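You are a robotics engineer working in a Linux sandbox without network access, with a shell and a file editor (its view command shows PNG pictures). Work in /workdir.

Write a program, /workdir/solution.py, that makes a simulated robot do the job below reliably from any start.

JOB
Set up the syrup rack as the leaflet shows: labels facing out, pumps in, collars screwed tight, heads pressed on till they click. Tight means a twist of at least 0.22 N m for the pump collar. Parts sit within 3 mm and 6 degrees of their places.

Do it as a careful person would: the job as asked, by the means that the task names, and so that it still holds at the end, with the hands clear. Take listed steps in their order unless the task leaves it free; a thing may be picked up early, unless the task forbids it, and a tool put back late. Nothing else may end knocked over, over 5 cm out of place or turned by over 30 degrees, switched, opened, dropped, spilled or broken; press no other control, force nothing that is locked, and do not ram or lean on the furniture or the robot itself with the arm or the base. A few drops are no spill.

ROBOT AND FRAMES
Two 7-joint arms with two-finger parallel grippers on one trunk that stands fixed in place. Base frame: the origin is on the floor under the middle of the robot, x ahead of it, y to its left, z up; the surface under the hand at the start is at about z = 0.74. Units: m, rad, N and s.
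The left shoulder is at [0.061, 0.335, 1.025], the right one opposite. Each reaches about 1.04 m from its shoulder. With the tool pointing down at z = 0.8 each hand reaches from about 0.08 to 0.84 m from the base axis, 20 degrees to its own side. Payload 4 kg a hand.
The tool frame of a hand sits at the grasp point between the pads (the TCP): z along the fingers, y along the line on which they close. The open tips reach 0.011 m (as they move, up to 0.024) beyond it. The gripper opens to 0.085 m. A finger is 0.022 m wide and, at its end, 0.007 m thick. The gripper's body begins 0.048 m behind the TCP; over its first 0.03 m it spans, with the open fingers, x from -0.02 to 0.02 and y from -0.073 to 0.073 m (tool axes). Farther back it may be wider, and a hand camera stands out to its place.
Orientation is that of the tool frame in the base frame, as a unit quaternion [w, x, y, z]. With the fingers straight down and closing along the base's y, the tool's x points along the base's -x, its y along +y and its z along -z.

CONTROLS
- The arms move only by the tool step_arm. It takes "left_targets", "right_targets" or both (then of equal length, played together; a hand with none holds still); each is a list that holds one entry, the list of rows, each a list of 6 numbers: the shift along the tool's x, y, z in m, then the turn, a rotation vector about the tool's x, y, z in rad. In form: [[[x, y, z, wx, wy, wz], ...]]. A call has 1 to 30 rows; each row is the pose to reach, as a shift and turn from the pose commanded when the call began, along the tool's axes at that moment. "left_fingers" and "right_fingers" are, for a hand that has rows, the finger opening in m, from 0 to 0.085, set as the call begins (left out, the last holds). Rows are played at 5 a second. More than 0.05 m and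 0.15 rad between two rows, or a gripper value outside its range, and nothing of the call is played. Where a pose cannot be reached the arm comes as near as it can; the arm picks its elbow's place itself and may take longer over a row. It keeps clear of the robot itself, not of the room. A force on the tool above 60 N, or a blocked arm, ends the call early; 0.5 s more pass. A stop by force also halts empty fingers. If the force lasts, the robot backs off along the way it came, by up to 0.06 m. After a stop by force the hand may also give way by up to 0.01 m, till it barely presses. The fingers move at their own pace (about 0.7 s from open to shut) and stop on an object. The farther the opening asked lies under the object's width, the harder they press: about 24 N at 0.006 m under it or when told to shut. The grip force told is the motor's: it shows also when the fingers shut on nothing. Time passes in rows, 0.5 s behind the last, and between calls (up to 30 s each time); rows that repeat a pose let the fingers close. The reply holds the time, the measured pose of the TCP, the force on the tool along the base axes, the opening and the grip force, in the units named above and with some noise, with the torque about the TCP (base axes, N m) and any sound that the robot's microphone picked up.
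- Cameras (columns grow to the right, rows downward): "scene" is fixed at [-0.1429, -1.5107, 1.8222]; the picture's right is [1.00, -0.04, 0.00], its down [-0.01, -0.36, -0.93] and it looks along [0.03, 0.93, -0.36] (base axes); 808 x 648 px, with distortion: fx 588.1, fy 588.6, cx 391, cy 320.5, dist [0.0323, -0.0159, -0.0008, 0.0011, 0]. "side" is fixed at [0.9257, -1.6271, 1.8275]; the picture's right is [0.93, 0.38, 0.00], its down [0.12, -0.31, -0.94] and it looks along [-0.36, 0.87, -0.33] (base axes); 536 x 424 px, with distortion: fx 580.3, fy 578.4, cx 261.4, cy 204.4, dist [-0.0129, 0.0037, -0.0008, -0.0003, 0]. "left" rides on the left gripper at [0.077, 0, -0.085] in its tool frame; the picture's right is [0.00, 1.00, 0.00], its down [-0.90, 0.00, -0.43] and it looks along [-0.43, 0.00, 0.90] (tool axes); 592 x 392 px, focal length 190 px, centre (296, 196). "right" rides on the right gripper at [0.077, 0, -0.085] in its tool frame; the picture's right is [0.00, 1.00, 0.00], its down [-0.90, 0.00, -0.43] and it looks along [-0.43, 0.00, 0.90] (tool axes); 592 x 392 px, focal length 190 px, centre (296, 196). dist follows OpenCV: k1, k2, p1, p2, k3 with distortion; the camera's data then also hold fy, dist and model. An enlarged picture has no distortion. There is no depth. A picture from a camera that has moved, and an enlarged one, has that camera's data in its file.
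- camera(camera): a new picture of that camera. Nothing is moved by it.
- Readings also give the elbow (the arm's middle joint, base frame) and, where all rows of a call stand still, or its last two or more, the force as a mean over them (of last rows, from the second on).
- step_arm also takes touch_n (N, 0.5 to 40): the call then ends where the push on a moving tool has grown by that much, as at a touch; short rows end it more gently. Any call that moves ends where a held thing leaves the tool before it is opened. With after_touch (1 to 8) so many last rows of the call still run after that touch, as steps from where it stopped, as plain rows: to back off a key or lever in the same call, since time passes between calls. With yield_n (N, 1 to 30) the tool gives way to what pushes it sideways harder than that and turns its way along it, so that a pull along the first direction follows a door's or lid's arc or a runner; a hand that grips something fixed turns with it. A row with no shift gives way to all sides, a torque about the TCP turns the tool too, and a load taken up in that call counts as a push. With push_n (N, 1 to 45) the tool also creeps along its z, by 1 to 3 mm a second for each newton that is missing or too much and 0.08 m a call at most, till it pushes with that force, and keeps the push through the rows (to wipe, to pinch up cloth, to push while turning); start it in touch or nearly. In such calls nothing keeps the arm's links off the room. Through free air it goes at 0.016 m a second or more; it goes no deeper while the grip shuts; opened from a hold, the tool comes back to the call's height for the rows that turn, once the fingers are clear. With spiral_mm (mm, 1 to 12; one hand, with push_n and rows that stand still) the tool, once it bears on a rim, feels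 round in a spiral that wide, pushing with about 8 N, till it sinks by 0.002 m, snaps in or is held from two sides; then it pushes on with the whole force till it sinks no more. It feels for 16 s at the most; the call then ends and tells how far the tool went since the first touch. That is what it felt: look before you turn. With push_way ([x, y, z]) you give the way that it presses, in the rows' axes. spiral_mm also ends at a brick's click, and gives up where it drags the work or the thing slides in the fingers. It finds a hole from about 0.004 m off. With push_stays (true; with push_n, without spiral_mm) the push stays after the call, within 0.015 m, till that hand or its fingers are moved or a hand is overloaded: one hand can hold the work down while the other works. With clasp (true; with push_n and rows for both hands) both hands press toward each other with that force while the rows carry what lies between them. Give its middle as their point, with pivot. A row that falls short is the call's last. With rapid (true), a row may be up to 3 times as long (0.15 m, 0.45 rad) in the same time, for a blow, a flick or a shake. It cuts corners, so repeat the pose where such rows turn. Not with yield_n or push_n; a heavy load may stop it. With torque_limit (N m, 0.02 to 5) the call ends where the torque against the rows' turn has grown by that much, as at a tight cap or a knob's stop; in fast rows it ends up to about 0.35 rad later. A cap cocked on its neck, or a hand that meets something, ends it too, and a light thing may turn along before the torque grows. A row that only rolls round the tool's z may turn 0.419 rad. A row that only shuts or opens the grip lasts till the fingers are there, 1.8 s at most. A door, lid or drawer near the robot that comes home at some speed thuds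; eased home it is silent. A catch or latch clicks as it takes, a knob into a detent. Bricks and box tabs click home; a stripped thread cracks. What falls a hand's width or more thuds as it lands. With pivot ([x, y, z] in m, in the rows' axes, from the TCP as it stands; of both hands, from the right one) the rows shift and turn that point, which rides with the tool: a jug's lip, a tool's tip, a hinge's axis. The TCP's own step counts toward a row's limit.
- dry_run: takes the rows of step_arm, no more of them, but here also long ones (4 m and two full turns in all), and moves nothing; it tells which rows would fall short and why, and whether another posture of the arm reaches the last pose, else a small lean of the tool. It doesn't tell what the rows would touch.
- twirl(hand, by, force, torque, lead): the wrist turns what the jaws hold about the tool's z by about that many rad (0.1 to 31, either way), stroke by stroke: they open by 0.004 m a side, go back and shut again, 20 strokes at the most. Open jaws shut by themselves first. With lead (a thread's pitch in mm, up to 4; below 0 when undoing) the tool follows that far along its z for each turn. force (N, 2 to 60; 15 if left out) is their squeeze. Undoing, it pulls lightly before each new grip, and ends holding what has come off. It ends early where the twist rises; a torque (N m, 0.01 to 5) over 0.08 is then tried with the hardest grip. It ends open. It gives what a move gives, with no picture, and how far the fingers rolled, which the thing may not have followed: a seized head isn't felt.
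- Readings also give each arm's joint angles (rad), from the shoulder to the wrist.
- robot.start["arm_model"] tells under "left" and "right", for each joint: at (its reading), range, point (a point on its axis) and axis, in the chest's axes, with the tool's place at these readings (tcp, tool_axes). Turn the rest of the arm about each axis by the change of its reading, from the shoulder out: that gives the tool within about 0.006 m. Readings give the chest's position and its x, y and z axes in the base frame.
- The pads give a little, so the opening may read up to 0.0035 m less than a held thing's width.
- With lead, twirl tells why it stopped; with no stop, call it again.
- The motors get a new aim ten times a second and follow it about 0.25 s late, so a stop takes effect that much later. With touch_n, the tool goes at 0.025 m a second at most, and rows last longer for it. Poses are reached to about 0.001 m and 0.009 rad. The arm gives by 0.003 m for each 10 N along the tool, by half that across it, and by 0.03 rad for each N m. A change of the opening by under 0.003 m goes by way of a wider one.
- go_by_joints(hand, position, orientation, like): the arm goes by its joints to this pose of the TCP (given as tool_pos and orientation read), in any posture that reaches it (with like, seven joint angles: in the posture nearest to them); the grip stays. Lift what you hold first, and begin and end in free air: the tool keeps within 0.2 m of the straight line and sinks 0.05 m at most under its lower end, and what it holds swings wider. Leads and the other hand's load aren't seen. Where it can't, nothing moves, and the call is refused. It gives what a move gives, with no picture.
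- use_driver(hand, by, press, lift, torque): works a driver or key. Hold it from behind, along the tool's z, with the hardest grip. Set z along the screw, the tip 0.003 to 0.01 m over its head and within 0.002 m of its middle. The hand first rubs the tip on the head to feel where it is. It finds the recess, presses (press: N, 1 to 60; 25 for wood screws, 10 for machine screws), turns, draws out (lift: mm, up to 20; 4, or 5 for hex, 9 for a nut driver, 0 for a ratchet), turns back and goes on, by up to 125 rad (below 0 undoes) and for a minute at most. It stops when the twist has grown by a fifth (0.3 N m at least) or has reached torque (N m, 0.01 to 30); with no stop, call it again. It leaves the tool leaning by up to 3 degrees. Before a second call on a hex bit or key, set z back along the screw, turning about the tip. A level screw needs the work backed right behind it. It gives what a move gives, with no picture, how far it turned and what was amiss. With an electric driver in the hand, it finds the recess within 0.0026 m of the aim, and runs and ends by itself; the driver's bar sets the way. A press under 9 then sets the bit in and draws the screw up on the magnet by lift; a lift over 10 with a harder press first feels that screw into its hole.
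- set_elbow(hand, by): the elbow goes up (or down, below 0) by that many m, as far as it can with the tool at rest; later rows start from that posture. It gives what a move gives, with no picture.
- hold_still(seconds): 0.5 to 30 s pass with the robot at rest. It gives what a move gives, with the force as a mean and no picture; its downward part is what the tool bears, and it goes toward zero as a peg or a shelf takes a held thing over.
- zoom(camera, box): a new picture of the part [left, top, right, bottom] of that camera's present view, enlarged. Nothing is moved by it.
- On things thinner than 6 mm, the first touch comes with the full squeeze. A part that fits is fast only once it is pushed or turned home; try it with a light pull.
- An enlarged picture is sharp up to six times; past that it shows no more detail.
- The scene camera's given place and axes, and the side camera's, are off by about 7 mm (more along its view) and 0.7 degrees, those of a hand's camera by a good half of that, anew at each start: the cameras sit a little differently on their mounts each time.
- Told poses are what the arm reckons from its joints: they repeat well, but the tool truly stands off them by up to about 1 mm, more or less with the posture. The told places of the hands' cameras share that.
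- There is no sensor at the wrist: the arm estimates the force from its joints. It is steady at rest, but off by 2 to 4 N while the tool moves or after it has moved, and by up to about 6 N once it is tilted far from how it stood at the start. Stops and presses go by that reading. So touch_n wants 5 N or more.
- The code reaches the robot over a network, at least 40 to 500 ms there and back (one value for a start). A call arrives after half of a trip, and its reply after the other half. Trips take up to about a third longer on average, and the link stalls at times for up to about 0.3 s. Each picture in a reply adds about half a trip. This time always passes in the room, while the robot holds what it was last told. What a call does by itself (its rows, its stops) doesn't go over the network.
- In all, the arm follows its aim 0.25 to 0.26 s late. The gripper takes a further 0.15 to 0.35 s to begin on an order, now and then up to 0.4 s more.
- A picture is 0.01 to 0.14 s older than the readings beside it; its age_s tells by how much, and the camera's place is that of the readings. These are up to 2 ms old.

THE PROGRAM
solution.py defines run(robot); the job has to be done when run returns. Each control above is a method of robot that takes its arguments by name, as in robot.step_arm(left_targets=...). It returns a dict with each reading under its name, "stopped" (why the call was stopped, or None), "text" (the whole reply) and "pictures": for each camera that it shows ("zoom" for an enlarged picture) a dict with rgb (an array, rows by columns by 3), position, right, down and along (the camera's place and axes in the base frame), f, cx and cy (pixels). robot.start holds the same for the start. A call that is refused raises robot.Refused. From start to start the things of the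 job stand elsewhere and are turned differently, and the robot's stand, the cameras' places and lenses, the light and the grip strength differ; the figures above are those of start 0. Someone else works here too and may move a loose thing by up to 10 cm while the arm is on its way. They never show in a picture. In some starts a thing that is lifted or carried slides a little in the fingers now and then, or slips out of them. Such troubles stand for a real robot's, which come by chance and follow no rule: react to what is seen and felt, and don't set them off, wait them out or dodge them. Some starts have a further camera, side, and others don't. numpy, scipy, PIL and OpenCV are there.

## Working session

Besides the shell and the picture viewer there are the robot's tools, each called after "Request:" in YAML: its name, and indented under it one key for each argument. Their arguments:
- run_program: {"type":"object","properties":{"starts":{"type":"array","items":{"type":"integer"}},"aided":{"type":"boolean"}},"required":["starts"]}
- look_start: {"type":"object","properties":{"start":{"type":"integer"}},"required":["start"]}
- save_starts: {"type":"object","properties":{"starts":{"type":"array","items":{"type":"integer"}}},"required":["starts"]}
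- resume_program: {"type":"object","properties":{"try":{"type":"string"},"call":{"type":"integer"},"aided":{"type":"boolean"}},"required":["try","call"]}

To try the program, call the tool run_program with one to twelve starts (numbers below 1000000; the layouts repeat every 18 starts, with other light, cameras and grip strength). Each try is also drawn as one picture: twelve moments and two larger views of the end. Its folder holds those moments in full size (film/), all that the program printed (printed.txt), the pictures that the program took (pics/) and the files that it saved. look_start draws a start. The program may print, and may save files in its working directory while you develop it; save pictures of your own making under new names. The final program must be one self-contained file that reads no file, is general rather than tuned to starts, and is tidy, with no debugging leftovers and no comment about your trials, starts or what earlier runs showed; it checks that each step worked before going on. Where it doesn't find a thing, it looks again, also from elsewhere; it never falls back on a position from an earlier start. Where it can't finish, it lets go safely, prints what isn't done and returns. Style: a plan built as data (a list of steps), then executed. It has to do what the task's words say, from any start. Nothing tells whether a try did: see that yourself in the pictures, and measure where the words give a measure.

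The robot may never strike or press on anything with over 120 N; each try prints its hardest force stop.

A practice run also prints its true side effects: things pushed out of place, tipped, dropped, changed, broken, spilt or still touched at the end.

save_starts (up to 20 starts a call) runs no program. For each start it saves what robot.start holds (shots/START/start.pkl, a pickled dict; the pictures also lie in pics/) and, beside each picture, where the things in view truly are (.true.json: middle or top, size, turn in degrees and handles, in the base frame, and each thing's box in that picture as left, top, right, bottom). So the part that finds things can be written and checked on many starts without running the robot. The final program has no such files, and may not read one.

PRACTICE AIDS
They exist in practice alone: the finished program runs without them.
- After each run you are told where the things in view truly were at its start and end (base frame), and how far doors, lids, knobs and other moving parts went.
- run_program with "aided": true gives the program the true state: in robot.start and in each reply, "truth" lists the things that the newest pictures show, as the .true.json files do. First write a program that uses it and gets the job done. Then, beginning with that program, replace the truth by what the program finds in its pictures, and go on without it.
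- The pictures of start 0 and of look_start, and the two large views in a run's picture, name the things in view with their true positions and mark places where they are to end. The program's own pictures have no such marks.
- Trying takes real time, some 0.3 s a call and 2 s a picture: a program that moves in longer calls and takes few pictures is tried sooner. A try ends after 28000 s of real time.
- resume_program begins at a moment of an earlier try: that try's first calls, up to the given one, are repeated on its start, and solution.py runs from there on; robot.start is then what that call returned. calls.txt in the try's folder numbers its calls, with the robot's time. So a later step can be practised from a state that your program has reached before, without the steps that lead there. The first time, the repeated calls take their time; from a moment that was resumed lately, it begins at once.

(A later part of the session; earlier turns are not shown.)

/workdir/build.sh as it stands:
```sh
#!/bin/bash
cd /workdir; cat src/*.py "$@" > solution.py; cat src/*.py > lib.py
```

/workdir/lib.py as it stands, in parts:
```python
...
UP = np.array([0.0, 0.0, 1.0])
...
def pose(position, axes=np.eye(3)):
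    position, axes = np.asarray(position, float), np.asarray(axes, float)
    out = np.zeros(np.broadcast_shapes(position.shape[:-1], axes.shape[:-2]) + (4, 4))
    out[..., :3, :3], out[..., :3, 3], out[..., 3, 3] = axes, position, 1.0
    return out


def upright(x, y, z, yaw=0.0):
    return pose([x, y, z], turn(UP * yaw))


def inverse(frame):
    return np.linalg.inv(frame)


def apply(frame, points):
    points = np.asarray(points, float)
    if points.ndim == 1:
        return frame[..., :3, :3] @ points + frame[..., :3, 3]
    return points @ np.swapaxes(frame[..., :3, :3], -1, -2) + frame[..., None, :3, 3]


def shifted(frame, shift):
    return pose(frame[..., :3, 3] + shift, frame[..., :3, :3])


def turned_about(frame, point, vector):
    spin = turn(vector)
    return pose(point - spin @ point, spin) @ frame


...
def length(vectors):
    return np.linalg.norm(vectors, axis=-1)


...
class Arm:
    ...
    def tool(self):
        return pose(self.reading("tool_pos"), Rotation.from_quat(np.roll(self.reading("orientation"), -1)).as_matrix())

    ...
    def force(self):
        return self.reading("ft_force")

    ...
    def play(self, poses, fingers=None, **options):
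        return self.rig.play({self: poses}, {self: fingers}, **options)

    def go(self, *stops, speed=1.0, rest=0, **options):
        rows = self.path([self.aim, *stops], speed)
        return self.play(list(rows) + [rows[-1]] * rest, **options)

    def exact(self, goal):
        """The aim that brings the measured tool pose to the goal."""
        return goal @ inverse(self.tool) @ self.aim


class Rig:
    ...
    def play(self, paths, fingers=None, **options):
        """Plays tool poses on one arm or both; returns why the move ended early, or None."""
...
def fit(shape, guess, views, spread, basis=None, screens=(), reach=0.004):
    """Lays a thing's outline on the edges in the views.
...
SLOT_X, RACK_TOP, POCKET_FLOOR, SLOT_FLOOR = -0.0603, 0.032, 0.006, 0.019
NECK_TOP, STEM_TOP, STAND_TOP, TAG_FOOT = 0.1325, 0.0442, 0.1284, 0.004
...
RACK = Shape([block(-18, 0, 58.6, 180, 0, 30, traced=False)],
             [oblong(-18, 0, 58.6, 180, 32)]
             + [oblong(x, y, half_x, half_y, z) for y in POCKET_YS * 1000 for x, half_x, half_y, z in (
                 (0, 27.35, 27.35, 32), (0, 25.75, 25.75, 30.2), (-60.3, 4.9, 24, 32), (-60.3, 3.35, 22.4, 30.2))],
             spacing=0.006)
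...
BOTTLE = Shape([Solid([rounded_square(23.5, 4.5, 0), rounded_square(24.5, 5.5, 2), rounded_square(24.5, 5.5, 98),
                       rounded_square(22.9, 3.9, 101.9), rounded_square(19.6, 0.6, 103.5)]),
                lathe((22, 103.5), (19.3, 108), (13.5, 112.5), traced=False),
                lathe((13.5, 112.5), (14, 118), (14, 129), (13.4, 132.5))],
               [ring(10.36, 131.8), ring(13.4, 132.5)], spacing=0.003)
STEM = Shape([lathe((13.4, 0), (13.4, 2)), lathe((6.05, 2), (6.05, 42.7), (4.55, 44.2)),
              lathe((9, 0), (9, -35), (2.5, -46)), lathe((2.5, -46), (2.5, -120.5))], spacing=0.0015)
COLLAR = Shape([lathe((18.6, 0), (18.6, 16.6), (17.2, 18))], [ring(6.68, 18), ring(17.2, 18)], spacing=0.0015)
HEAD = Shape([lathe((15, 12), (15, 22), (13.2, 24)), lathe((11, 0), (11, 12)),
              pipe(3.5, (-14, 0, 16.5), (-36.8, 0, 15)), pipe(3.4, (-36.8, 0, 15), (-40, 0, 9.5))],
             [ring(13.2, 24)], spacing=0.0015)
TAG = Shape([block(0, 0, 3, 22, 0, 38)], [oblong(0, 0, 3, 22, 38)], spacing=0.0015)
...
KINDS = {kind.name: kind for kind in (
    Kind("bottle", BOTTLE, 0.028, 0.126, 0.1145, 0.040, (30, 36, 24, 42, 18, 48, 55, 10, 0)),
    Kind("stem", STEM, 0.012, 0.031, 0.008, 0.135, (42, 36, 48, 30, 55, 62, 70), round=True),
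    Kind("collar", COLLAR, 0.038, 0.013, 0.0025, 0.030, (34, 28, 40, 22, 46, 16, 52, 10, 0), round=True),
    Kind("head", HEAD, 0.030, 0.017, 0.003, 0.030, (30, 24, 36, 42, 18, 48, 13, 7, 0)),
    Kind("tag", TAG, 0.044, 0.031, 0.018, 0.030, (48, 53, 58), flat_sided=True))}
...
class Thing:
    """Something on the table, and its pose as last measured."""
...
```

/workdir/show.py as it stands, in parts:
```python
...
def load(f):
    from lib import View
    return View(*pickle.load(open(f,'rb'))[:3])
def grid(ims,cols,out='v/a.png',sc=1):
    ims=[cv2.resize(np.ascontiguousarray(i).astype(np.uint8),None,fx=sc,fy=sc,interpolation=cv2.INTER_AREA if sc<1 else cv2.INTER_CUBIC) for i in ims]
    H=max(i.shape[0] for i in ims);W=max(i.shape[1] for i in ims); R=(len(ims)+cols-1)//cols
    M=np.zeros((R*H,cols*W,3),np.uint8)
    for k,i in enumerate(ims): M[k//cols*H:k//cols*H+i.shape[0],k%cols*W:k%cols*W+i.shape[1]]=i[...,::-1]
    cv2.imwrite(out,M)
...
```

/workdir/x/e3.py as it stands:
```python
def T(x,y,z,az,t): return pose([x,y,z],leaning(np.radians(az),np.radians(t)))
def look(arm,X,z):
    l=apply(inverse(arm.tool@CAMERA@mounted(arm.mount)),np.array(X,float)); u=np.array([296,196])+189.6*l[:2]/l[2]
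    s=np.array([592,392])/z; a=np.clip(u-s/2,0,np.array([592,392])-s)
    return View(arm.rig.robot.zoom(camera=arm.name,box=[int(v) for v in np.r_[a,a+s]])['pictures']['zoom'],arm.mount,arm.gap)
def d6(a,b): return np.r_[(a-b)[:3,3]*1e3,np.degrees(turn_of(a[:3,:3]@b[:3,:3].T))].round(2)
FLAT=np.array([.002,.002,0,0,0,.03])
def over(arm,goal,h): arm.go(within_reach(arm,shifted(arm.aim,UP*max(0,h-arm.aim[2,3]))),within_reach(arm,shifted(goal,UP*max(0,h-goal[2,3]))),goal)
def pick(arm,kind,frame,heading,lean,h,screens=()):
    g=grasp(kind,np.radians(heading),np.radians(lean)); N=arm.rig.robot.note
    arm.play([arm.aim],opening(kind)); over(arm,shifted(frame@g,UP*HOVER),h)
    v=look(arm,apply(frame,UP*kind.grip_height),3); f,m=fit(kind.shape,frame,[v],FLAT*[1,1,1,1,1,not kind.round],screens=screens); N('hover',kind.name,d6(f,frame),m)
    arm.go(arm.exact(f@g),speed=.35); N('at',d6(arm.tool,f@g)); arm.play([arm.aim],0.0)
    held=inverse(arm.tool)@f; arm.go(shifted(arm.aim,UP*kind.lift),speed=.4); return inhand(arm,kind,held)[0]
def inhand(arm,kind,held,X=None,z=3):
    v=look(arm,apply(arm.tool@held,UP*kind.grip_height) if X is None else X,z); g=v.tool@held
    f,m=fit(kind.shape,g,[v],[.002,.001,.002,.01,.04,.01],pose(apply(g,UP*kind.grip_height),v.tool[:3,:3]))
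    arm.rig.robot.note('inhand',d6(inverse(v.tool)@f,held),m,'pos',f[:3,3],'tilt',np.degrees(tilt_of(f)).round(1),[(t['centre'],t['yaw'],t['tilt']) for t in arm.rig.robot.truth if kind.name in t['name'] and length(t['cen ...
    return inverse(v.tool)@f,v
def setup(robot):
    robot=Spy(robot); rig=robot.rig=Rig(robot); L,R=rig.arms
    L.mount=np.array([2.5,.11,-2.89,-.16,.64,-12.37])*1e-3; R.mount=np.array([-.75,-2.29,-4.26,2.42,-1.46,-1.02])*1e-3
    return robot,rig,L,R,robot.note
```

```bash
cd /workdir && cat > x/e5.py <<'EOF'
def run(robot):
    robot,rig,L,R,N=setup(robot); K=KINDS
    c=np.array([.7075,.0457,.867])
    def tr(): 
        v=look(L,c+UP*.02,4); N([(t['name'][:8],t['centre'],t['yaw'],t['tilt']) for t in robot.truth if length(t['centre'][:2]-c[:2])<.02]); return v
    def head(): return np.degrees(np.arctan2(L.aim[1,2],L.aim[0,2]))
    def swing(to,dz=0,step=8,**o):
        a=to-head(); n=int(np.ceil(abs(a)/step))
        P=[shifted(turned_about(L.aim,c,UP*np.radians(a*s)),UP*dz*s*abs(a)/360) for s in np.linspace(0,1,n+1)[1:]]
        return L.play(P,**o)
    for k in range(6):
        for to in ([-70] if k<2 else [7,-8,-23,-38,-54,-70]):
            s=swing(to,-.003,**({} if k<2 else dict(torque_limit=.45)))
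            N('head',round(head()))
            if s: break
        L.play([L.aim]*3)
        tr()
        L.play([L.aim],.046); 
        if s: L.play([L.aim]*3); tr(); break
        swing(22,.0,step=24,rapid=True); L.play([L.aim],0.0)
EOF
./build.sh x/dbg.py x/e3.py x/e5.py
```

```text
(no output)
```

Request:
resume_program:
  try: "009_start2"
  call: 117
  aided: true

```text
start 2: the program ran to its end; ended at 289 s after 56 calls; force stops 0; side effects: sy collar0 is still touched; picture: runs/010_start2/film.png
truly, at the start (base frame, m): caramel bottle middle [0.401, 0.189, 0.806], turned -82.0 degrees; pump stem middle [0.61, -0.265, 0.83], turned -90.0 degrees; caramel tag middle [0.485, -0.009, 0.763], turned -90.0 degrees; banana bottle middle [0.743, 0.46, 0.806], turned -10.0 degrees; pump stem middle [0.61, -0.325, 0.83], turned -90.0 degrees; banana tag middle [0.485, 0.147, 0.763], turned -90.0 degrees; cherry bottle middle [0.829, 0.316, 0.806], turned 94.0 degrees; pump stem middle [0.68, -0.265, 0.83], turned -90.0 degrees; cherry tag middle [0.485, -0.087, 0.763], turned -90.0 degrees; mint bottle middle [0.385, 0.33, 0.806], turned -18.0 degrees; pump stem middle [0.68, -0.325, 0.83], turned -90.0 degrees; mint tag middle [0.485, 0.069, 0.763], turned -90.0 degrees; pump collar middle [0.714, 0.322, 0.749], turned -171.0 degrees; pump head middle [0.587, -0.032, 0.752], turned 147.0 degrees; pump collar middle [0.552, 0.163, 0.749], turned 119.0 degrees; pump head middle [0.554, -0.115, 0.752], turned -33.0 degrees
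truly, at the end (base frame, m): caramel bottle middle [0.401, 0.189, 0.806], turned -82.0 degrees; pump stem middle [0.61, -0.265, 0.83], turned -90.0 degrees; caramel tag middle [0.485, -0.009, 0.763], turned -90.0 degrees; banana bottle middle [0.708, 0.046, 0.813], turned -92.0 degrees; pump stem middle [0.61, -0.325, 0.83], turned -90.0 degrees; banana tag middle [0.485, 0.147, 0.763], turned -90.0 degrees; cherry bottle middle [0.829, 0.316, 0.806], turned 94.0 degrees; pump stem middle [0.707, 0.046, 0.842], turned -93.0 degrees; cherry tag middle [0.485, -0.087, 0.763], turned -90.0 degrees; mint bottle middle [0.385, 0.33, 0.806], turned -18.0 degrees; pump stem middle [0.68, -0.325, 0.83], turned -90.0 degrees; mint tag middle [0.485, 0.069, 0.763], turned -90.0 degrees; pump collar middle [0.708, 0.046, 0.875], turned 171.0 degrees; pump head middle [0.587, -0.032, 0.752], turned 147.0 degrees; pump collar middle [0.552, 0.163, 0.749], turned 119.0 degrees; pump head middle [0.554, -0.115, 0.752], turned -33.0 degrees
```

```bash
cd /workdir && cat runs/010_start2/log.txt | sed 's/ q\[[^]]*\]//; s/torque_limit/tl/' | grep -v '   head' | cut -c1-260; tail -3 runs/010_start2/calls.txt | cut -c1-200
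```

```text
1 t=203.0/10/0 step L=12 | [0.7029,0.0581,0.8943] F[0.6,0.6,-3.9] T[-0.49,-0.3,-0.14] g0.0368/29.5 
2 t=204.4/16/0 step L=3 | [0.7028,0.0578,0.8942] F[0.3,0.7,-3.4] T[-0.42,-0.3,-0.09] g0.0368/29.6 
3 zoom left 4.0
    [('banana b', [0.708, 0.046, 0.813], -91.0, 0), ('pump ste', [0.707, 0.046, 0.842], -91.0, 0), ('pump col', [0.707, 0.046, 0.876], -85.0, 0)]
4 t=206.5/21/0 step L=1 Lfingers=0.046 | [0.7027,0.0577,0.8941] F[-2.6,-0.8,-2.7] T[-0.3,-0.29,-0.02] g0.0461/0.1 
5 t=209.5/25/0 step rapid=True L=4 | [0.6955,0.0408,0.8933] F[1.7,1.6,1.4] T[-0.34,0.2,-0.25] g0.0461/0.1 
6 t=211.4/28/0 step L=1 Lfingers=0.0 | [0.6958,0.0404,0.8941] F[1.9,1.8,0.7] T[-0.35,0.3,-0.38] g0.0368/29.7 
7 t=214.8/40/0 step L=12 | [0.7034,0.0576,0.8934] F[-1.0,-1.4,-3.5] T[0.0,-0.55,0.03] g0.0368/29.2 
8 t=216.2/46/0 step L=3 | [0.7033,0.0577,0.8934] F[-1.2,-1.9,-2.9] T[0.09,-0.54,-0.05] g0.0368/29.3 
9 zoom left 4.0
    [('banana b', [0.708, 0.045, 0.813], -92.0, 0), ('pump ste', [0.708, 0.046, 0.842], -92.0, 0), ('pump col', [0.708, 0.046, 0.875], -177.0, 0)]
10 t=218.1/51/0 step L=1 Lfingers=0.046 | [0.7029,0.0576,0.8935] F[-2.4,-0.3,-4.1] T[-0.34,-0.41,-0.08] g0.0461/0.0 
11 t=221.1/55/0 step rapid=True L=4 | [0.696,0.0409,0.8937] F[2.7,1.4,2.3] T[-0.39,0.47,-0.25] g0.0461/0.1 
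12 t=223.0/58/0 step L=1 Lfingers=0.0 | [0.6958,0.0404,0.8931] F[1.8,0.2,0.9] T[-0.36,0.14,-0.29] g0.0372/29.5 
13 t=224.3/62/0 step tl=0.45 L=2 | [0.6959,0.0437,0.8929] F[3.6,-1.5,1.5] T[-0.36,0.19,0.19] g0.0368/29.9 
14 t=225.5/66/0 step tl=0.45 L=2 | [0.6954,0.0471,0.8928] F[4.2,-1.2,-1.0] T[-0.14,0.25,0.0] g0.0379/30.0 
15 t=226.7/69/0 step tl=0.45 L=2 | [0.6953,0.0508,0.8924] F[2.4,-0.9,-0.3] T[-0.06,-0.1,0.05] g0.0368/30.0 
16 t=227.9/74/0 step tl=0.45 L=2 | [0.6975,0.0532,0.8923] F[2.5,-0.3,-2.6] T[-0.33,-0.1,0.22] g0.0379/29.6 
17 t=229.1/77/0 step tl=0.45 L=2 | [0.6999,0.0562,0.8924] F[-0.6,-0.1,-1.9] T[-0.26,-0.41,0.27] g0.0379/30.0 
18 t=230.3/80/0 step tl=0.45 L=2 | [0.7033,0.058,0.8923] F[-2.5,-1.6,-2.9] T[0.03,-0.64,0.3] g0.0379/30.1 
19 t=231.8/84/0 step L=3 | [0.7033,0.058,0.8923] F[-1.0,-1.6,-1.7] T[0.12,-0.58,0.2] g0.0379/29.4 
20 zoom left 4.0
    [('banana b', [0.708, 0.045, 0.813], -92.0, 0), ('pump ste', [0.707, 0.046, 0.841], -92.0, 0), ('pump col', [0.708, 0.045, 0.875], 172.0, 0)]
21 t=233.7/89/0 step L=1 Lfingers=0.046 | [0.7027,0.0572,0.8924] F[-2.9,-2.3,-2.6] T[0.05,-0.54,0.06] g0.0461/0.0 
22 t=237.4/94/0 step rapid=True L=4 | [0.6946,0.0418,0.8925] F[2.3,-0.2,1.0] T[-0.24,0.31,-0.21] g0.0461/0.0 
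23 t=239.3/97/0 step L=1 Lfingers=0.0 | [0.695,0.041,0.8932] F[3.0,-1.3,2.6] T[-0.11,0.33,-0.13] g0.0379/29.7 
24 t=240.6/101/0 step tl=0.45 L=2 | [0.6945,0.0445,0.8928] F[3.0,-1.7,2.1] T[-0.06,0.44,-0.02] g0.0368/30.0 
25 t=241.9/104/0 step tl=0.45 L=2 | [0.6952,0.0473,0.8924] F[3.0,-2.9,0.1] T[0.02,0.17,0.15] g0.0379/29.1 
26 t=243.1/107/0 step tl=0.45 L=2 | [0.6956,0.0516,0.8919] F[1.0,-0.1,-1.7] T[-0.18,-0.11,-0.22] g0.0368/30.0 
27 t=244.4/111/0 step tl=0.45 L=2 | [0.6972,0.0535,0.8915] F[-1.3,-2.7,-1.3] T[0.1,-0.32,0.23] g0.0379/29.5 
28 t=245.6/114/0 step tl=0.45 L=2 | [0.7,0.0568,0.8917] F[-3.9,-1.2,-3.0] T[-0.28,-0.53,0.33] g0.0379/29.8 
29 t=247.0/118/0 step tl=0.45 L=3 | [0.7028,0.0591,0.8916] F[-4.1,-2.9,-3.5] T[-0.17,-0.46,0.32] g0.0379/29.5 
30 t=249.2/123/0 step L=3 | [0.7034,0.0588,0.8917] F[-4.8,0.2,-2.1] T[-0.12,-0.23,0.27] g0.0379/29.8 
31 zoom left 4.0
    [('banana b', [0.708, 0.045, 0.813], -92.0, 0), ('pump ste', [0.708, 0.046, 0.842], -93.0, 0), ('pump col', [0.709, 0.045, 0.875], 172.0, 0)]
32 t=251.1/128/0 step L=1 Lfingers=0.046 | [0.704,0.0579,0.8919] F[-1.8,-2.0,-2.9] T[-0.07,-0.35,0.05] g0.0461/0.1 
33 t=254.2/133/0 step rapid=True L=4 | [0.6954,0.0405,0.8912] F[1.7,0.3,1.4] T[-0.2,0.26,-0.19] g0.0461/0.1 
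34 t=256.1/137/0 step L=1 Lfingers=0.0 | [0.6954,0.0401,0.8916] F[2.4,1.8,2.0] T[-0.42,0.36,-0.35] g0.0379/29.5 
35 t=257.3/141/0 step tl=0.45 L=2 | [0.6943,0.0439,0.8916] F[2.5,-0.1,0.0] T[0.0,0.01,-0.02] g0.0368/26.6 
36 t=258.5/144/0 step tl=0.45 L=2 | [0.6954,0.0469,0.891] F[3.3,-1.4,-1.2] T[-0.09,-0.13,0.13] g0.0379/29.7 
37 t=259.7/147/0 step tl=0.45 L=2 | [0.6955,0.0507,0.8908] F[2.2,0.1,0.9] T[0.17,0.19,-0.31] g0.0368/27.7 
38 t=261.8/153/0 step tl=0.45 L=2 | [0.6968,0.0537,0.8905] F[-0.2,-0.9,-1.6] T[0.06,-0.16,0.01] g0.0379/29.8 
39 t=263.1/156/0 step tl=0.45 L=2 | [0.7,0.0567,0.8914] F[-1.1,-1.3,-2.3] T[-0.04,-0.37,0.12] g0.0377/28.1 
40 t=265.1/161/0 step tl=0.45 L=2 | [0.7027,0.0581,0.8914] F[-0.3,-3.2,-2.4] T[-0.4,-0.39,0.22] g0.0379/29.3 
41 t=266.5/164/0 step L=3 | [0.7027,0.0582,0.8915] F[-0.9,-2.6,-0.7] T[-0.44,-0.36,0.12] g0.0379/29.7 
42 zoom left 4.0
    [('banana b', [0.708, 0.045, 0.813], -92.0, 0), ('pump ste', [0.707, 0.046, 0.842], -93.0, 0), ('pump col', [0.708, 0.046, 0.875], 171.0, 0)]
43 t=269.1/170/0 step L=1 Lfingers=0.046 | [0.7031,0.058,0.8906] F[-2.0,-0.8,-3.4] T[-0.44,-0.41,-0.15] g0.0461/0.2 
44 t=272.1/175/0 step rapid=True L=4 | [0.6951,0.0417,0.8909] F[1.5,1.0,2.1] T[-0.17,0.37,-0.27] g0.0461/0.0 
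45 t=273.7/177/0 step L=1 Lfingers=0.0 | [0.6949,0.041,0.8906] F[2.2,-0.2,1.4] T[-0.13,0.44,-0.21] g0.0379/30.3 
46 t=274.9/180/0 step tl=0.45 L=2 | [0.6941,0.0444,0.891] F[3.3,0.2,0.3] T[0.01,0.01,-0.13] g0.0368/29.8 
47 t=276.2/183/0 step tl=0.45 L=2 | [0.6943,0.047,0.8904] F[2.6,-1.4,-1.2] T[-0.1,-0.08,0.12] g0.0379/29.7 
48 t=277.4/186/0 step tl=0.45 L=2 | [0.6952,0.0516,0.8903] F[-0.9,0.0,-0.9] T[-0.13,-0.36,-0.29] g0.0368/29.8 
49 t=278.6/189/0 step tl=0.45 L=2 | [0.6971,0.0533,0.8899] F[-0.3,-0.8,0.3] T[-0.14,-0.01,0.0] g0.0379/29.9 
50 t=280.1/193/0 step tl=0.45 L=3 | [0.6994,0.0564,0.8897] F[-1.7,-0.9,-2.2] T[-0.31,-0.23,0.0] g0.0377/29.9 
51 t=281.3/196/0 step tl=0.45 L=2 | [0.7029,0.0587,0.8899] F[-3.9,-2.6,-3.1] T[-0.2,-0.5,0.41] g0.0379/29.3 
52 t=282.7/199/0 step L=3 | [0.7029,0.0587,0.8899] F[-3.4,-1.9,-3.3] T[-0.34,-0.47,0.39] g0.0379/29.5 
53 zoom left 4.0
    [('banana b', [0.708, 0.045, 0.813], -92.0, 0), ('pump ste', [0.707, 0.046, 0.841], -93.0, 0), ('pump col', [0.708, 0.045, 0.875], 170.0, 0)]
54 t=284.6/204/0 step L=1 Lfingers=0.046 | [0.703,0.0587,0.89] F[-2.6,-2.8,-3.3] T[-0.12,-0.44,0.12] g0.0461/0.0 
55 t=287.6/208/0 step rapid=True L=4 | [0.6947,0.0404,0.8899] F[1.4,0.6,1.7] T[-0.32,0.27,-0.24] g0.0461/0.1 
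56 t=289.2/211/0 step L=1 Lfingers=0.0 | [0.6949,0.0405,0.8899] F[3.0,-0.7,2.1] T[-0.32,0.37,-0.18] g0.0379/30.0 
171 284.6 s step_arm
172 287.6 s step_arm
173 289.2 s step_arm
```

```bash
cd /workdir
cat > x/e5.py <<'EOF'
def run(robot):
    robot,rig,L,R,N=setup(robot); K=KINDS
    c=np.array([.7075,.0457,.867])
    def tr(z=.02): 
        v=look(L,c+UP*z,4); N([(t['name'][:8],t['centre'],t['yaw'],t['tilt']) for t in robot.truth if length(t['centre'][:2]-c[:2])<.03]); return v
    def head(): return np.degrees(np.arctan2(L.aim[1,2],L.aim[0,2]))
    def swing(to,dz=0,step=8,rest=0,**o):
        a=to-head(); n=int(np.ceil(abs(a)/step))
        P=[shifted(turned_about(L.aim,c,UP*np.radians(a*s)),UP*dz*s*abs(a)/360) for s in np.linspace(0,1,n+1)[1:]]
        return L.play(P+P[-1:]*rest,**o)
    L.play([L.aim],.046); L.go(shifted(L.aim,UP*.003))
    for shut in (0,1):
        swing(22); swing(14)
        if shut: L.play([L.aim],0.0)
        for to in range(10,-30,-4): swing(to,rest=4)
    L.play([L.aim]*5,.05); L.go(shifted(L.aim,[-.03,0,.06])); tg=upright(.7075,.0457,.74+POCKET_FLOOR+NECK_TOP)
    held=pick(L,K['head'],upright(.579,-.043,.74,np.radians(237)),25,30,1.0)
    g=tg@upright(0,0,STEM_TOP+.004)@inverse(held); over(L,shifted(g,[-.028,-.013,.003]),.97); held,v=inhand(L,K['head'],held,apply(tg,[-.02,0,.045]),3.5)
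    stem,m=fit(STEM,tg,[v],[.002,.002,.001,.002,.002,0],screens=[Thing(COLLAR,shifted(tg,-UP*.0125)),Thing(HEAD,v.tool@held)]); N('stem',d6(stem,tg),m)
    g=pose(apply(stem,UP*STEM_TOP))@inverse(held); L.go(L.exact(shifted(g,UP*.004)),speed=.4); N('at',d6(L.tool,g)); L.go(L.exact(shifted(g,UP*.002))); N('at',d6(L.tool,g))
    L.go(L.exact(shifted(g,UP*-.02)),speed=.1,touch_n=7); N('foot over stem top',d6(L.tool,g)); tr(.06)
    for k in range(8):
        L.go(shifted(L.aim,-UP*.0015),rest=2); N('foot over stem top',d6(L.tool,g)[:3])
        if k%2: tr(.06)
        if L.force[2]>35: break
    inhand(L,K['head'],held,z=4); L.play([L.aim],.05); L.go(shifted(L.aim,[-.02,0,.04])); tr(.06)
EOF
./build.sh x/dbg.py x/e3.py x/e5.py
```

```text
(no output)
```

Request:
resume_program:
  try: "010_start2"
  call: 173
  aided: true

```text
start 2: the program ran to its end; ended at 379 s after 58 calls; force stops 0; side effects: none; picture: runs/011_start2/film.png
truly, at the start (base frame, m): caramel bottle middle [0.401, 0.189, 0.806], turned -82.0 degrees; pump stem middle [0.61, -0.265, 0.83], turned -90.0 degrees; caramel tag middle [0.485, -0.009, 0.763], turned -90.0 degrees; banana bottle middle [0.743, 0.46, 0.806], turned -10.0 degrees; pump stem middle [0.61, -0.325, 0.83], turned -90.0 degrees; banana tag middle [0.485, 0.147, 0.763], turned -90.0 degrees; cherry bottle middle [0.829, 0.316, 0.806], turned 94.0 degrees; pump stem middle [0.68, -0.265, 0.83], turned -90.0 degrees; cherry tag middle [0.485, -0.087, 0.763], turned -90.0 degrees; mint bottle middle [0.385, 0.33, 0.806], turned -18.0 degrees; pump stem middle [0.68, -0.325, 0.83], turned -90.0 degrees; mint tag middle [0.485, 0.069, 0.763], turned -90.0 degrees; pump collar middle [0.714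, 0.322, 0.749], turned -171.0 degrees; pump head middle [0.587, -0.032, 0.752], turned 147.0 degrees; pump collar middle [0.552, 0.163, 0.749], turned 119.0 degrees; pump head middle [0.554, -0.115, 0.752], turned -33.0 degrees
truly, at the end (base frame, m): caramel bottle middle [0.401, 0.189, 0.806], turned -82.0 degrees; pump stem middle [0.61, -0.265, 0.83], turned -90.0 degrees; caramel tag middle [0.485, -0.009, 0.763], turned -90.0 degrees; banana bottle middle [0.708, 0.045, 0.812], turned -91.0 degrees; pump stem middle [0.61, -0.325, 0.83], turned -90.0 degrees; banana tag middle [0.485, 0.147, 0.763], turned -90.0 degrees; cherry bottle middle [0.829, 0.316, 0.806], turned 94.0 degrees; pump stem middle [0.708, 0.046, 0.841], turned -93.0 degrees; cherry tag middle [0.485, -0.087, 0.763], turned -90.0 degrees; mint bottle middle [0.385, 0.33, 0.806], turned -18.0 degrees; pump stem middle [0.68, -0.325, 0.83], turned -90.0 degrees; mint tag middle [0.485, 0.069, 0.763], turned -90.0 degrees; pump collar middle [0.708, 0.045, 0.875], turned 170.0 degrees; pump head middle [0.693, 0.046, 0.93], turned -90.0 degrees; pump collar middle [0.552, 0.163, 0.749], turned 119.0 degrees; pump head middle [0.554, -0.115, 0.752], turned -33.0 degrees
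```

```bash
cd /workdir && cat runs/011_start2/log.txt | sed 's/ q\[[^]]*\]//; s/torque_limit/tl/' | grep -v '   head' | cut -c1-290
```

```text
1 t=290.6/2/0 step L=1 Lfingers=0.046 | [0.6948,0.0405,0.8902] F[2.7,0.1,1.1] T[-0.24,0.45,-0.14] g0.0461/0.1 
2 t=291.7/4/0 step L=1 | [0.6944,0.0406,0.8931] F[1.9,1.0,0.7] T[-0.31,0.25,-0.27] g0.0461/0.1 
3 t=292.7/6/0 step L=1 | [0.6945,0.0407,0.8932] F[2.1,0.2,0.2] T[-0.17,0.21,-0.2] g0.0461/0.1 
4 t=293.9/7/0 step L=2 | [0.693,0.0424,0.8931] F[1.0,0.8,0.7] T[-0.24,0.25,-0.2] g0.0461/0.1 
5 t=295.8/8/0 step L=5 | [0.6943,0.0435,0.8932] F[1.6,1.8,0.3] T[-0.38,0.35,-0.31] g0.0461/0.0 
6 t=297.6/11/0 step L=5 | [0.6939,0.0446,0.8929] F[1.2,1.3,-0.5] T[-0.26,0.11,-0.31] g0.0461/0.1 
7 t=299.4/12/0 step L=5 | [0.6939,0.0456,0.893] F[1.3,0.9,0.7] T[-0.16,0.16,-0.29] g0.0461/0.1 
8 t=301.2/14/0 step L=5 | [0.6938,0.0461,0.8934] F[1.1,-0.8,-0.8] T[0.16,0.06,-0.09] g0.0461/0.1 
9 t=303.0/16/0 step L=5 | [0.6941,0.0471,0.8926] F[1.4,0.1,-1.4] T[-0.08,0.07,-0.2] g0.0461/0.2 
10 t=304.8/18/0 step L=5 | [0.6946,0.0483,0.8935] F[2.3,-0.6,-0.1] T[-0.09,0.22,-0.26] g0.0461/0.1 
11 t=306.7/19/0 step L=5 | [0.6947,0.0491,0.893] F[0.9,-0.1,-0.9] T[-0.17,0.12,-0.2] g0.0461/0.1 
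12 t=308.5/21/0 step L=5 | [0.6948,0.0497,0.893] F[2.0,1.2,-0.7] T[-0.33,0.15,-0.28] g0.0461/0.0 
13 t=310.3/24/0 step L=5 | [0.6951,0.0507,0.8936] F[0.8,1.0,-1.1] T[-0.27,-0.02,-0.34] g0.0461/0.0 
14 t=312.2/26/0 step L=5 | [0.6954,0.0518,0.8937] F[0.9,0.1,-0.7] T[-0.08,0.03,-0.23] g0.0461/0.1 
15 t=314.6/28/0 step L=7 | [0.6949,0.0409,0.8933] F[0.4,0.2,2.3] T[-0.29,0.23,-0.32] g0.0461/0.1 
16 t=315.8/29/0 step L=1 | [0.6944,0.0429,0.8933] F[2.8,1.0,0.0] T[-0.28,0.29,-0.34] g0.0461/0.0 
17 t=317.9/32/0 step L=1 Lfingers=0.0 | [0.6945,0.0427,0.8932] F[2.5,0.9,1.7] T[-0.36,0.37,-0.39] g0.0377/29.8 
18 t=319.7/36/0 step L=5 | [0.6942,0.0437,0.8934] F[1.3,1.1,0.1] T[-0.25,0.02,-0.44] g0.0372/29.8 
19 t=321.5/40/0 step L=5 | [0.6939,0.0445,0.8934] F[1.7,-0.9,0.3] T[-0.09,0.26,-0.25] g0.0368/29.9 
20 t=323.4/44/0 step L=5 | [0.6936,0.0449,0.8935] F[0.4,-1.7,0.6] T[-0.33,0.17,0.04] g0.0368/29.8 
21 t=325.2/48/0 step L=5 | [0.693,0.046,0.8937] F[0.4,-2.8,0.2] T[-0.13,0.06,0.14] g0.0372/30.0 
22 t=327.0/53/0 step L=5 | [0.6932,0.0475,0.8941] F[-2.3,-1.7,2.1] T[-0.09,0.05,0.21] g0.0377/29.5 
23 t=328.8/57/0 step L=5 | [0.6935,0.0486,0.8941] F[-2.2,-0.5,1.9] T[-0.16,0.0,0.01] g0.0379/29.9 
24 t=330.6/61/0 step L=5 | [0.6947,0.0495,0.8942] F[-1.0,-0.1,3.2] T[-0.17,0.02,-0.04] g0.0379/29.7 
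25 t=332.4/64/0 step L=5 | [0.6948,0.0503,0.8939] F[0.8,-3.8,-1.7] T[0.07,0.03,-0.06] g0.0377/29.5 
26 t=334.2/69/0 step L=5 | [0.6962,0.0515,0.8939] F[-0.2,-0.5,0.2] T[0.17,0.0,-0.24] g0.0372/29.4 
27 t=336.0/72/0 step L=5 | [0.6957,0.052,0.894] F[0.2,0.2,-0.9] T[-0.18,-0.05,-0.21] g0.0368/29.4 
28 t=338.2/75/0 step L=5 Lfingers=0.05 | [0.6957,0.0525,0.8943] F[-0.2,-0.8,-0.8] T[0.04,-0.1,-0.14] g0.05/0.0 
29 t=339.5/76/0 step L=2 | [0.6654,0.0528,0.9535] F[0.2,0.9,-1.4] T[-0.18,-0.05,-0.38] g0.05/0.0 
30 t=340.9/78/0 step L=1 Lfingers=0.044 | [0.6657,0.0525,0.9536] F[1.2,0.8,-0.8] T[-0.16,0.11,-0.4] g0.044/0.1 
31 t=345.5/82/0 step L=19 | [0.58,-0.0354,0.8045] F[-2.3,-2.7,-4.3] T[-0.12,-0.4,-0.05] g0.044/0.1 
32 zoom left 3.0
    hover head [-0.23 -0.06 -0.    0.   -0.   -0.17] 0.9709874626264015
33 t=347.5/87/0 step L=3 | [0.5795,-0.0357,0.7683] F[-3.1,-2.2,-2.3] T[-0.03,-0.43,0.1] g0.044/0.0 
    at [-0.27  0.43 -0.83  0.09  0.17  0.06]
34 t=349.4/89/0 step L=1 Lfingers=0.0 | [0.5795,-0.0356,0.7687] F[-3.0,-1.6,-2.4] T[-0.1,-0.41,0.1] g0.0295/29.6 
35 t=350.8/92/0 step L=2 | [0.5794,-0.0361,0.7994] F[-2.8,-2.0,-4.1] T[-0.19,-0.32,0.0] g0.0295/29.6 
36 zoom left 3.0
    inhand [-1.05  0.21  1.   -0.03 -0.44  0.5 ] 0.967055457663433 pos [ 0.578  -0.0424  0.7692] tilt 0.4 [([0.587, -0.031, 0.782], 146.0, 0)]
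37 t=356.7/101/0 step L=23 | [0.6722,0.0286,0.9594] F[1.3,-0.6,2.4] T[-0.01,0.32,-0.12] g0.0295/30.1 
38 zoom left 3.5
    inhand [ 0.    0.05  0.23  0.02  0.44 -0.21] 0.9797219725466964 pos [0.6785 0.0321 0.9297] tilt 0.8 [([0.665, 0.032, 0.943], -90.0, 0)]
    stem [-0.93  0.14  0.55 -0.01  0.01  0.  ] 1.0
39 t=358.5/105/0 step L=2 | [0.7004,0.0431,0.9577] F[1.1,-1.1,0.7] T[-0.01,0.21,-0.21] g0.0295/29.8 
    at [ 0.32  0.33  4.16 -0.08  0.32  0.36]
40 t=359.5/107/0 step L=1 | [0.7001,0.0428,0.9559] F[1.1,-0.3,1.9] T[-0.21,0.31,-0.22] g0.0295/29.6 
    at [ 0.02  0.03  2.36 -0.05  0.24 -0.13]
41 t=361.1/110/0 step touch_n=7 L=5 | [0.7003,0.0431,0.9484] F[3.0,0.4,0.9] T[-0.15,0.55,-0.21] g0.0295/30.2 stopped in row 4 (left hand): the force on the tool changed by as much as was asked; the commanded pose now lies on the row's line, as far along as the tool got stopped in row 4 (le
    foot over stem top [ 0.22  0.33 -5.14 -0.28 -0.41 -0.11]
42 zoom left 4.0
    [('banana b', [0.708, 0.045, 0.813], -91.0, 0), ('pump ste', [0.707, 0.046, 0.841], -93.0, 0), ('pump col', [0.708, 0.045, 0.875], 170.0, 0), ('pump hea', [0.693, 0.046, 0.932], -90.0, 0)]
43 t=362.9/114/0 step L=3 | [0.7003,0.0431,0.9484] F[2.0,-0.1,2.2] T[-0.08,0.52,-0.18] g0.0295/29.7 
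    foot over stem top [ 0.22  0.33 -5.14]
44 t=364.4/117/0 step L=3 | [0.7003,0.0431,0.9483] F[1.3,-0.1,6.0] T[-0.07,0.51,-0.18] g0.0295/29.3 
    foot over stem top [ 0.22  0.33 -5.24]
45 zoom left 4.0
    [('banana b', [0.708, 0.045, 0.812], -91.0, 0), ('pump ste', [0.707, 0.046, 0.841], -93.0, 0), ('pump col', [0.708, 0.045, 0.875], 170.0, 0), ('pump hea', [0.693, 0.046, 0.932], -90.0, 0)]
46 t=366.3/122/0 step L=3 | [0.7003,0.0431,0.9483] F[1.1,0.2,7.0] T[-0.1,0.49,-0.21] g0.0295/29.6 
    foot over stem top [ 0.22  0.33 -5.24]
47 t=367.7/125/0 step L=3 | [0.7003,0.0431,0.9481] F[0.3,0.5,9.0] T[-0.11,0.41,-0.23] g0.0295/30.0 
    foot over stem top [ 0.22  0.33 -5.44]
48 zoom left 4.0
    [('banana b', [0.708, 0.045, 0.812], -91.0, 0), ('pump ste', [0.708, 0.046, 0.841], -93.0, 0), ('pump col', [0.708, 0.045, 0.875], 170.0, 0), ('pump hea', [0.693, 0.046, 0.931], -90.0, 1)]
49 t=369.8/129/0 step L=3 | [0.7005,0.0429,0.9478] F[1.5,1.1,9.2] T[-0.09,0.3,-0.19] g0.0295/29.4 
    foot over stem top [ 0.42  0.13 -5.74]
50 t=371.2/132/0 step L=3 | [0.7005,0.0429,0.9475] F[1.8,1.5,10.1] T[-0.12,0.35,-0.17] g0.0295/30.0 
    foot over stem top [ 0.42  0.13 -6.04]
51 zoom left 4.0
    [('banana b', [0.708, 0.045, 0.812], -91.0, 0), ('pump ste', [0.708, 0.046, 0.841], -93.0, 0), ('pump col', [0.708, 0.045, 0.875], 170.0, 0), ('pump hea', [0.693, 0.046, 0.931], -90.0, 0)]
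52 t=373.1/136/0 step L=3 | [0.7005,0.0431,0.947] F[1.9,2.3,11.8] T[-0.22,0.41,-0.18] g0.0295/30.3 
    foot over stem top [ 0.42  0.33 -6.54]
53 t=374.5/138/0 step L=3 | [0.7005,0.0431,0.9466] F[1.7,1.6,14.5] T[-0.18,0.48,-0.14] g0.0295/29.9 
    foot over stem top [ 0.42  0.33 -6.94]
54 zoom left 4.0
    [('banana b', [0.708, 0.045, 0.812], -91.0, 0), ('pump ste', [0.708, 0.046, 0.841], -93.0, 0), ('pump col', [0.708, 0.045, 0.875], 170.0, 0), ('pump hea', [0.693, 0.046, 0.93], -90.0, 0)]
55 zoom left 4.0
    inhand [ 0.02 -0.01  0.02  0.01  0.05 -0.04] 0.9756389525168071 pos [0.7066 0.0461 0.9165] tilt 0.7 [([0.693, 0.046, 0.93], -90.0, 0)]
56 t=377.4/145/1 step L=1 Lfingers=0.05 | [0.7004,0.0431,0.9466] F[2.4,0.4,2.4] T[-0.18,0.43,-0.12] g0.0504/0.1 
57 t=378.5/146/1 step L=1 | [0.6795,0.0422,0.9773] F[3.2,1.8,0.5] T[-0.21,0.49,-0.3] g0.05/0.1 
58 zoom left 4.0
    [('banana b', [0.708, 0.045, 0.812], -91.0, 0), ('pump ste', [0.708, 0.046, 0.841], -93.0, 0), ('pump col', [0.708, 0.045, 0.875], 170.0, 0), ('pump hea', [0.693, 0.046, 0.93], -90.0, 0)]
```

```bash
cd /workdir
cat > x/e5.py <<'EOF'
def run(robot):
    robot,rig,L,R,N=setup(robot); K=KINDS
    c=np.array([.7075,.0457,.867])
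    def tr(z=.02): 
        v=look(L,c+UP*z,4); N([(t['name'][:8],t['centre'],t['yaw'],t['tilt'],t['foot_top_z']) for t in robot.truth if length(t['centre'][:2]-c[:2])<.03]); return v
    L.play([L.aim]*3)
    for f in (15,20,25,32):
        L.play([L.aim]*8,push_n=f,push_way=(-L.aim[2,:3]).tolist()); tr(.06); N([(k,v) for k,v in rig.reply.items() if not k.startswith(('left_','right_','chest','clock','text','truth','pict'))])
    L.play([L.aim]*3); L.play([L.aim],.05); L.go(shifted(L.aim,[-.02,0,.04])); tr(.06)
    rack=upright(.7075,0,.74)
    over(L,T(.45,.45,1.08,0,15),1.0)
    A=R
    held=pick(A,K['tag'],upright(.4845,.147,.74+TAG_FOOT),0,48,1.0)
    tg=rack@upright(SLOT_X,.045,SLOT_FLOOR); over(A,shifted(tg@inverse(held),[-.03,0,.025]),.85)
    held,v=inhand(A,K['tag'],held,apply(tg,[-.015,0,.02]),3); f,m=fit(RACK,rack,[v],FLAT*[1,1,1,1,1,.1],screens=[Thing(TAG,v.tool@held),Thing(BOTTLE,rack@upright(0,.045,.006))]); N('rack',d6(f,rack),m); rack=f
    tg=rack@upright(SLOT_X,.045,SLOT_FLOOR); g=tg@inverse(held); A.go(A.exact(shifted(g,UP*.018)),speed=.4); N('at',d6(A.tool,g))
    A.go(A.exact(shifted(g,UP*-.008)),speed=.1,touch_n=8); N('at',d6(A.tool,g)); inhand(A,K['tag'],held)
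    A.play([A.aim],.058); A.go(shifted(A.aim,[-.03,0,.02])); t,m=fit(TAG,tg,[look(A,apply(tg,UP*.03),4)],[.002,.002,.002,.03,.03,.03],screens=[Thing(RACK,rack)]); N('tag',d6(t,tg),m,[t for t in robot.truth if t['name']=='banana tag'])
EOF
./build.sh x/dbg.py x/e3.py x/e5.py
```

```text
(no output)
```

Request:
resume_program:
  try: "011_start2"
  call: 228
  aided: true

```text
start 2: the program ran to its end; ended at 420 s after 29 calls; force stops 1, the hardest at 65 N; side effects: none; picture: runs/012_start2/film.png
truly, at the start (base frame, m): caramel bottle middle [0.401, 0.189, 0.806], turned -82.0 degrees; pump stem middle [0.61, -0.265, 0.83], turned -90.0 degrees; caramel tag middle [0.485, -0.009, 0.763], turned -90.0 degrees; banana bottle middle [0.743, 0.46, 0.806], turned -10.0 degrees; pump stem middle [0.61, -0.325, 0.83], turned -90.0 degrees; banana tag middle [0.485, 0.147, 0.763], turned -90.0 degrees; cherry bottle middle [0.829, 0.316, 0.806], turned 94.0 degrees; pump stem middle [0.68, -0.265, 0.83], turned -90.0 degrees; cherry tag middle [0.485, -0.087, 0.763], turned -90.0 degrees; mint bottle middle [0.385, 0.33, 0.806], turned -18.0 degrees; pump stem middle [0.68, -0.325, 0.83], turned -90.0 degrees; mint tag middle [0.485, 0.069, 0.763], turned -90.0 degrees; pump collar middle [0.714, 0.322, 0.749], turned -171.0 degrees; pump head middle [0.587, -0.032, 0.752], turned 147.0 degrees; pump collar middle [0.552, 0.163, 0.749], turned 119.0 degrees; pump head middle [0.554, -0.115, 0.752], turned -33.0 degrees
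truly, at the end (base frame, m): caramel bottle middle [0.4, 0.19, 0.807], turned -81.0 degrees; pump stem middle [0.61, -0.265, 0.83], turned -90.0 degrees; caramel tag middle [0.485, -0.009, 0.763], turned -90.0 degrees; banana bottle middle [0.708, 0.045, 0.812], turned -91.0 degrees; pump stem middle [0.61, -0.325, 0.83], turned -90.0 degrees; banana tag middle [0.485, 0.147, 0.763], turned -90.0 degrees; cherry bottle middle [0.829, 0.316, 0.806], turned 94.0 degrees; pump stem middle [0.708, 0.046, 0.841], turned -93.0 degrees; cherry tag middle [0.485, -0.087, 0.763], turned -90.0 degrees; mint bottle middle [0.385, 0.33, 0.806], turned -18.0 degrees; pump stem middle [0.68, -0.325, 0.83], turned -90.0 degrees; mint tag middle [0.485, 0.069, 0.763], turned -90.0 degrees; pump collar middle [0.708, 0.045, 0.875], turned 170.0 degrees; pump head middle [0.694, 0.046, 0.926], turned -91.0 degrees; pump collar middle [0.552, 0.163, 0.749], turned 119.0 degrees; pump head middle [0.554, -0.115, 0.752], turned -33.0 degrees
```

```bash
cd /workdir && cat runs/012_start2/log.txt | sed 's/ q\[[^]]*\]//; s/ T\[[^]]*\]//' | cut -c1-390
```

```text
1 t=376.8/2/0 step L=3 | [0.7007,0.0429,0.9466] F[1.9,1.4,14.3] g0.0295/30.3 
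2 t=379.2/9/0 step push_n=15 push_way=[-0.508, -0.0102, 0.8613] L=8 | [0.7007,0.0428,0.9462] F[1.2,1.4,14.8] g0.0295/30.1 
3 zoom left 4.0
    [('banana b', [0.708, 0.045, 0.812], -91.0, 0, [0.746, 0.879]), ('pump ste', [0.708, 0.046, 0.841], -93.0, 0, [0.759, 0.924]), ('pump col', [0.708, 0.045, 0.875], 170.0, 0, [0.866, 0.884]), ('pump hea', [0.694, 0.046, 0.929], -90.0, 0, [0.917, 0.942])]
    [('stopped', None), ("left joints allow a turn about the tool's z of", [4.363, -2.618])]
4 t=382.1/16/0 step push_n=20 push_way=[-0.508, -0.0102, 0.8613] L=8 | [0.7006,0.0428,0.9418] F[-2.0,0.8,19.8] g0.0295/29.9  heard: snap
5 zoom left 4.0
    [('banana b', [0.708, 0.045, 0.812], -91.0, 0, [0.746, 0.879]), ('pump ste', [0.708, 0.046, 0.841], -93.0, 0, [0.759, 0.924]), ('pump col', [0.708, 0.045, 0.875], 170.0, 0, [0.866, 0.884]), ('pump hea', [0.694, 0.046, 0.925], -90.0, 1, [0.913, 0.938])]
    [('stopped', None), ("left joints allow a turn about the tool's z of", [4.363, -2.618]), ('heard', 'snap')]
6 t=385.0/23/0 step push_n=25 push_way=[-0.5112, -0.0135, 0.8593] L=8 | [0.7012,0.0428,0.9394] F[-1.0,1.8,23.4] g0.0295/30.1 
7 zoom left 4.0
    [('banana b', [0.708, 0.045, 0.812], -91.0, 0, [0.746, 0.879]), ('pump ste', [0.708, 0.046, 0.841], -93.0, 0, [0.759, 0.924]), ('pump col', [0.708, 0.045, 0.875], 170.0, 0, [0.866, 0.884]), ('pump hea', [0.694, 0.046, 0.925], -91.0, 1, [0.913, 0.938])]
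    [('stopped', None), ("left joints allow a turn about the tool's z of", [4.363, -2.618])]
8 t=388.1/30/0 step push_n=32 push_way=[-0.5158, -0.0161, 0.8566] L=8 | [0.7021,0.0432,0.9252] F[-1.2,2.3,27.4] g0.0295/30.1 
9 zoom left 4.0
    [('banana b', [0.708, 0.045, 0.812], -91.0, 0, [0.746, 0.879]), ('pump ste', [0.708, 0.046, 0.841], -93.0, 0, [0.759, 0.924]), ('pump col', [0.708, 0.045, 0.875], 170.0, 0, [0.866, 0.884]), ('pump hea', [0.694, 0.046, 0.925], -91.0, 1, [0.913, 0.938])]
    [('stopped', None), ("left joints allow a turn about the tool's z of", [4.538, -2.618])]
10 t=390.0/35/0 step L=3 | [0.7021,0.0432,0.9251] F[-1.3,2.1,27.3] g0.0295/30.1 
11 t=392.6/39/0 step L=1 Lfingers=0.05 | [0.7021,0.0432,0.9253] F[2.2,0.2,1.0] g0.05/0.1 
12 t=393.6/40/0 step L=1 | [0.6797,0.0433,0.9442] F[1.7,1.2,-1.5] g0.05/0.0 
13 zoom left 4.0
    [('banana b', [0.708, 0.045, 0.812], -91.0, 0, [0.746, 0.879]), ('pump ste', [0.708, 0.046, 0.841], -93.0, 0, [0.759, 0.924]), ('pump col', [0.708, 0.045, 0.875], 170.0, 0, [0.866, 0.884]), ('pump hea', [0.694, 0.046, 0.926], -91.0, 1, [0.913, 0.938])]
14 t=398.3/45/0 step L=13 | [0.451,0.4482,1.0698] F[0.6,-0.1,0.5] g0.05/0.1 
15 t=399.7/47/0 step R=1 Rfingers=0.058 | [0.4492,-0.4489,1.0795] F[0.3,1.4,-0.5] g0.0584/0.1 
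16 t=404.5/51/0 step R=19 | [0.4751,0.1492,0.8289] F[1.8,1.3,14.8] g0.0584/0.1 
17 zoom right 3.0
    hover tag [ 0.69  0.86 -0.    0.   -0.   -0.19] 0.9539824574606981
18 t=406.5/55/0 step R=3 | [0.4759,0.1548,0.8205] F[0.4,2.0,1.8] g0.0584/0.0 stopped in row 3 (right hand): the force on the tool passed its limit at 65 N (the readings are from after the stop); the commanded pose is now the measured one stops so far: 1, the hardest at 65 N stopped in row 3 (right hand): the force on the tool passed its limit at 65 N (the readings are from after the stop
    at [ 1.79  6.9  35.53  5.29  4.62  1.29]
19 t=408.3/58/0 step R=1 Rfingers=0.0 | [0.4779,0.1527,0.8221] F[1.5,2.6,2.3] g0.0/24.6  stops so far: 1, the hardest at 65 N
20 t=409.5/59/0 step R=2 | [0.4773,0.153,0.8513] F[1.6,3.1,0.5] g0.0/24.8  stops so far: 1, the hardest at 65 N
21 zoom right 3.0
    inhand [-2.16 -1.57  0.03 -0.04  0.34 -0.01] 0.8181818181818182 pos [0.4832 0.1505 0.7717] tilt 0.4 [([0.485, 0.147, 0.763], -90.0, 0)]
22 t=412.2/63/0 step R=6 | [0.6117,0.0464,0.8684] F[1.3,2.2,1.4] g0.0/23.8  stops so far: 1, the hardest at 65 N
23 zoom right 3.0
    inhand [ 0.97 -0.19  0.77  0.01 -1.7  -0.07] 0.20724298348011017 pos [0.6194 0.0437 0.7888] tilt 0.9 []
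    rack [ 1.34  0.96 -0.    0.    0.   -0.08] 0.9028885102686851
24 t=413.9/65/0 step R=2 | [0.6397,0.049,0.8569] F[1.0,2.3,2.1] g0.0/23.7  stops so far: 1, the hardest at 65 N
    at [-0.04  0.09 18.71  0.03 -0.15  0.27]
25 t=415.9/67/0 step touch_n=8 R=6 | [0.6401,0.0487,0.8295] F[2.0,2.8,2.8] g0.0/23.8  stops so far: 1, the hardest at 65 N
    at [ 0.36 -0.21 -8.69  0.   -0.03 -0.24]
26 zoom right 3.0
    inhand [-0.8   0.68 -1.58 -0.02  0.36  0.04] 0.7693360325761862 pos [0.6472 0.0453 0.7504] tilt 0.4 []
27 t=418.2/70/0 step R=1 Rfingers=0.058 | [0.6402,0.0485,0.8296] F[2.0,3.7,1.7] g0.058/0.0  stops so far: 1, the hardest at 65 N
28 t=419.2/71/0 step R=1 | [0.61,0.0489,0.8505] F[2.1,3.4,1.2] g0.058/0.0  stops so far: 1, the hardest at 65 N
29 zoom right 4.0
    tag [ 1.19 -1.   -3.58  0.39 -0.76  0.09] 0.4117419073175463 [{'name': 'banana tag', 'centre': [0.485, 0.147, 0.763], 'size': [0.044, 0.006, 0.038], 'yaw': -90.0, 'tilt': 0, 'foot_top_z': [0.744, 0.782]}]
```

```bash
cd /workdir
ls runs/006_start1 | head -30; python3 - <<'EOF'
import pickle,show
ims=[pickle.load(open(f'runs/006_start{s}/s1{a}.pkl','rb'))[0]['rgb'] for a in('left','right') for s in(1,3,9)]
show.grid(ims,3)
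EOF
```

```text
calls.txt
film
film.png
pics
printed.txt
s0left.pkl
s0right.pkl
s1left.pkl
s1right.pkl
s2left.pkl
s2right.pkl
s3left.pkl
s4left.pkl
s4right.pkl
solution.py
```

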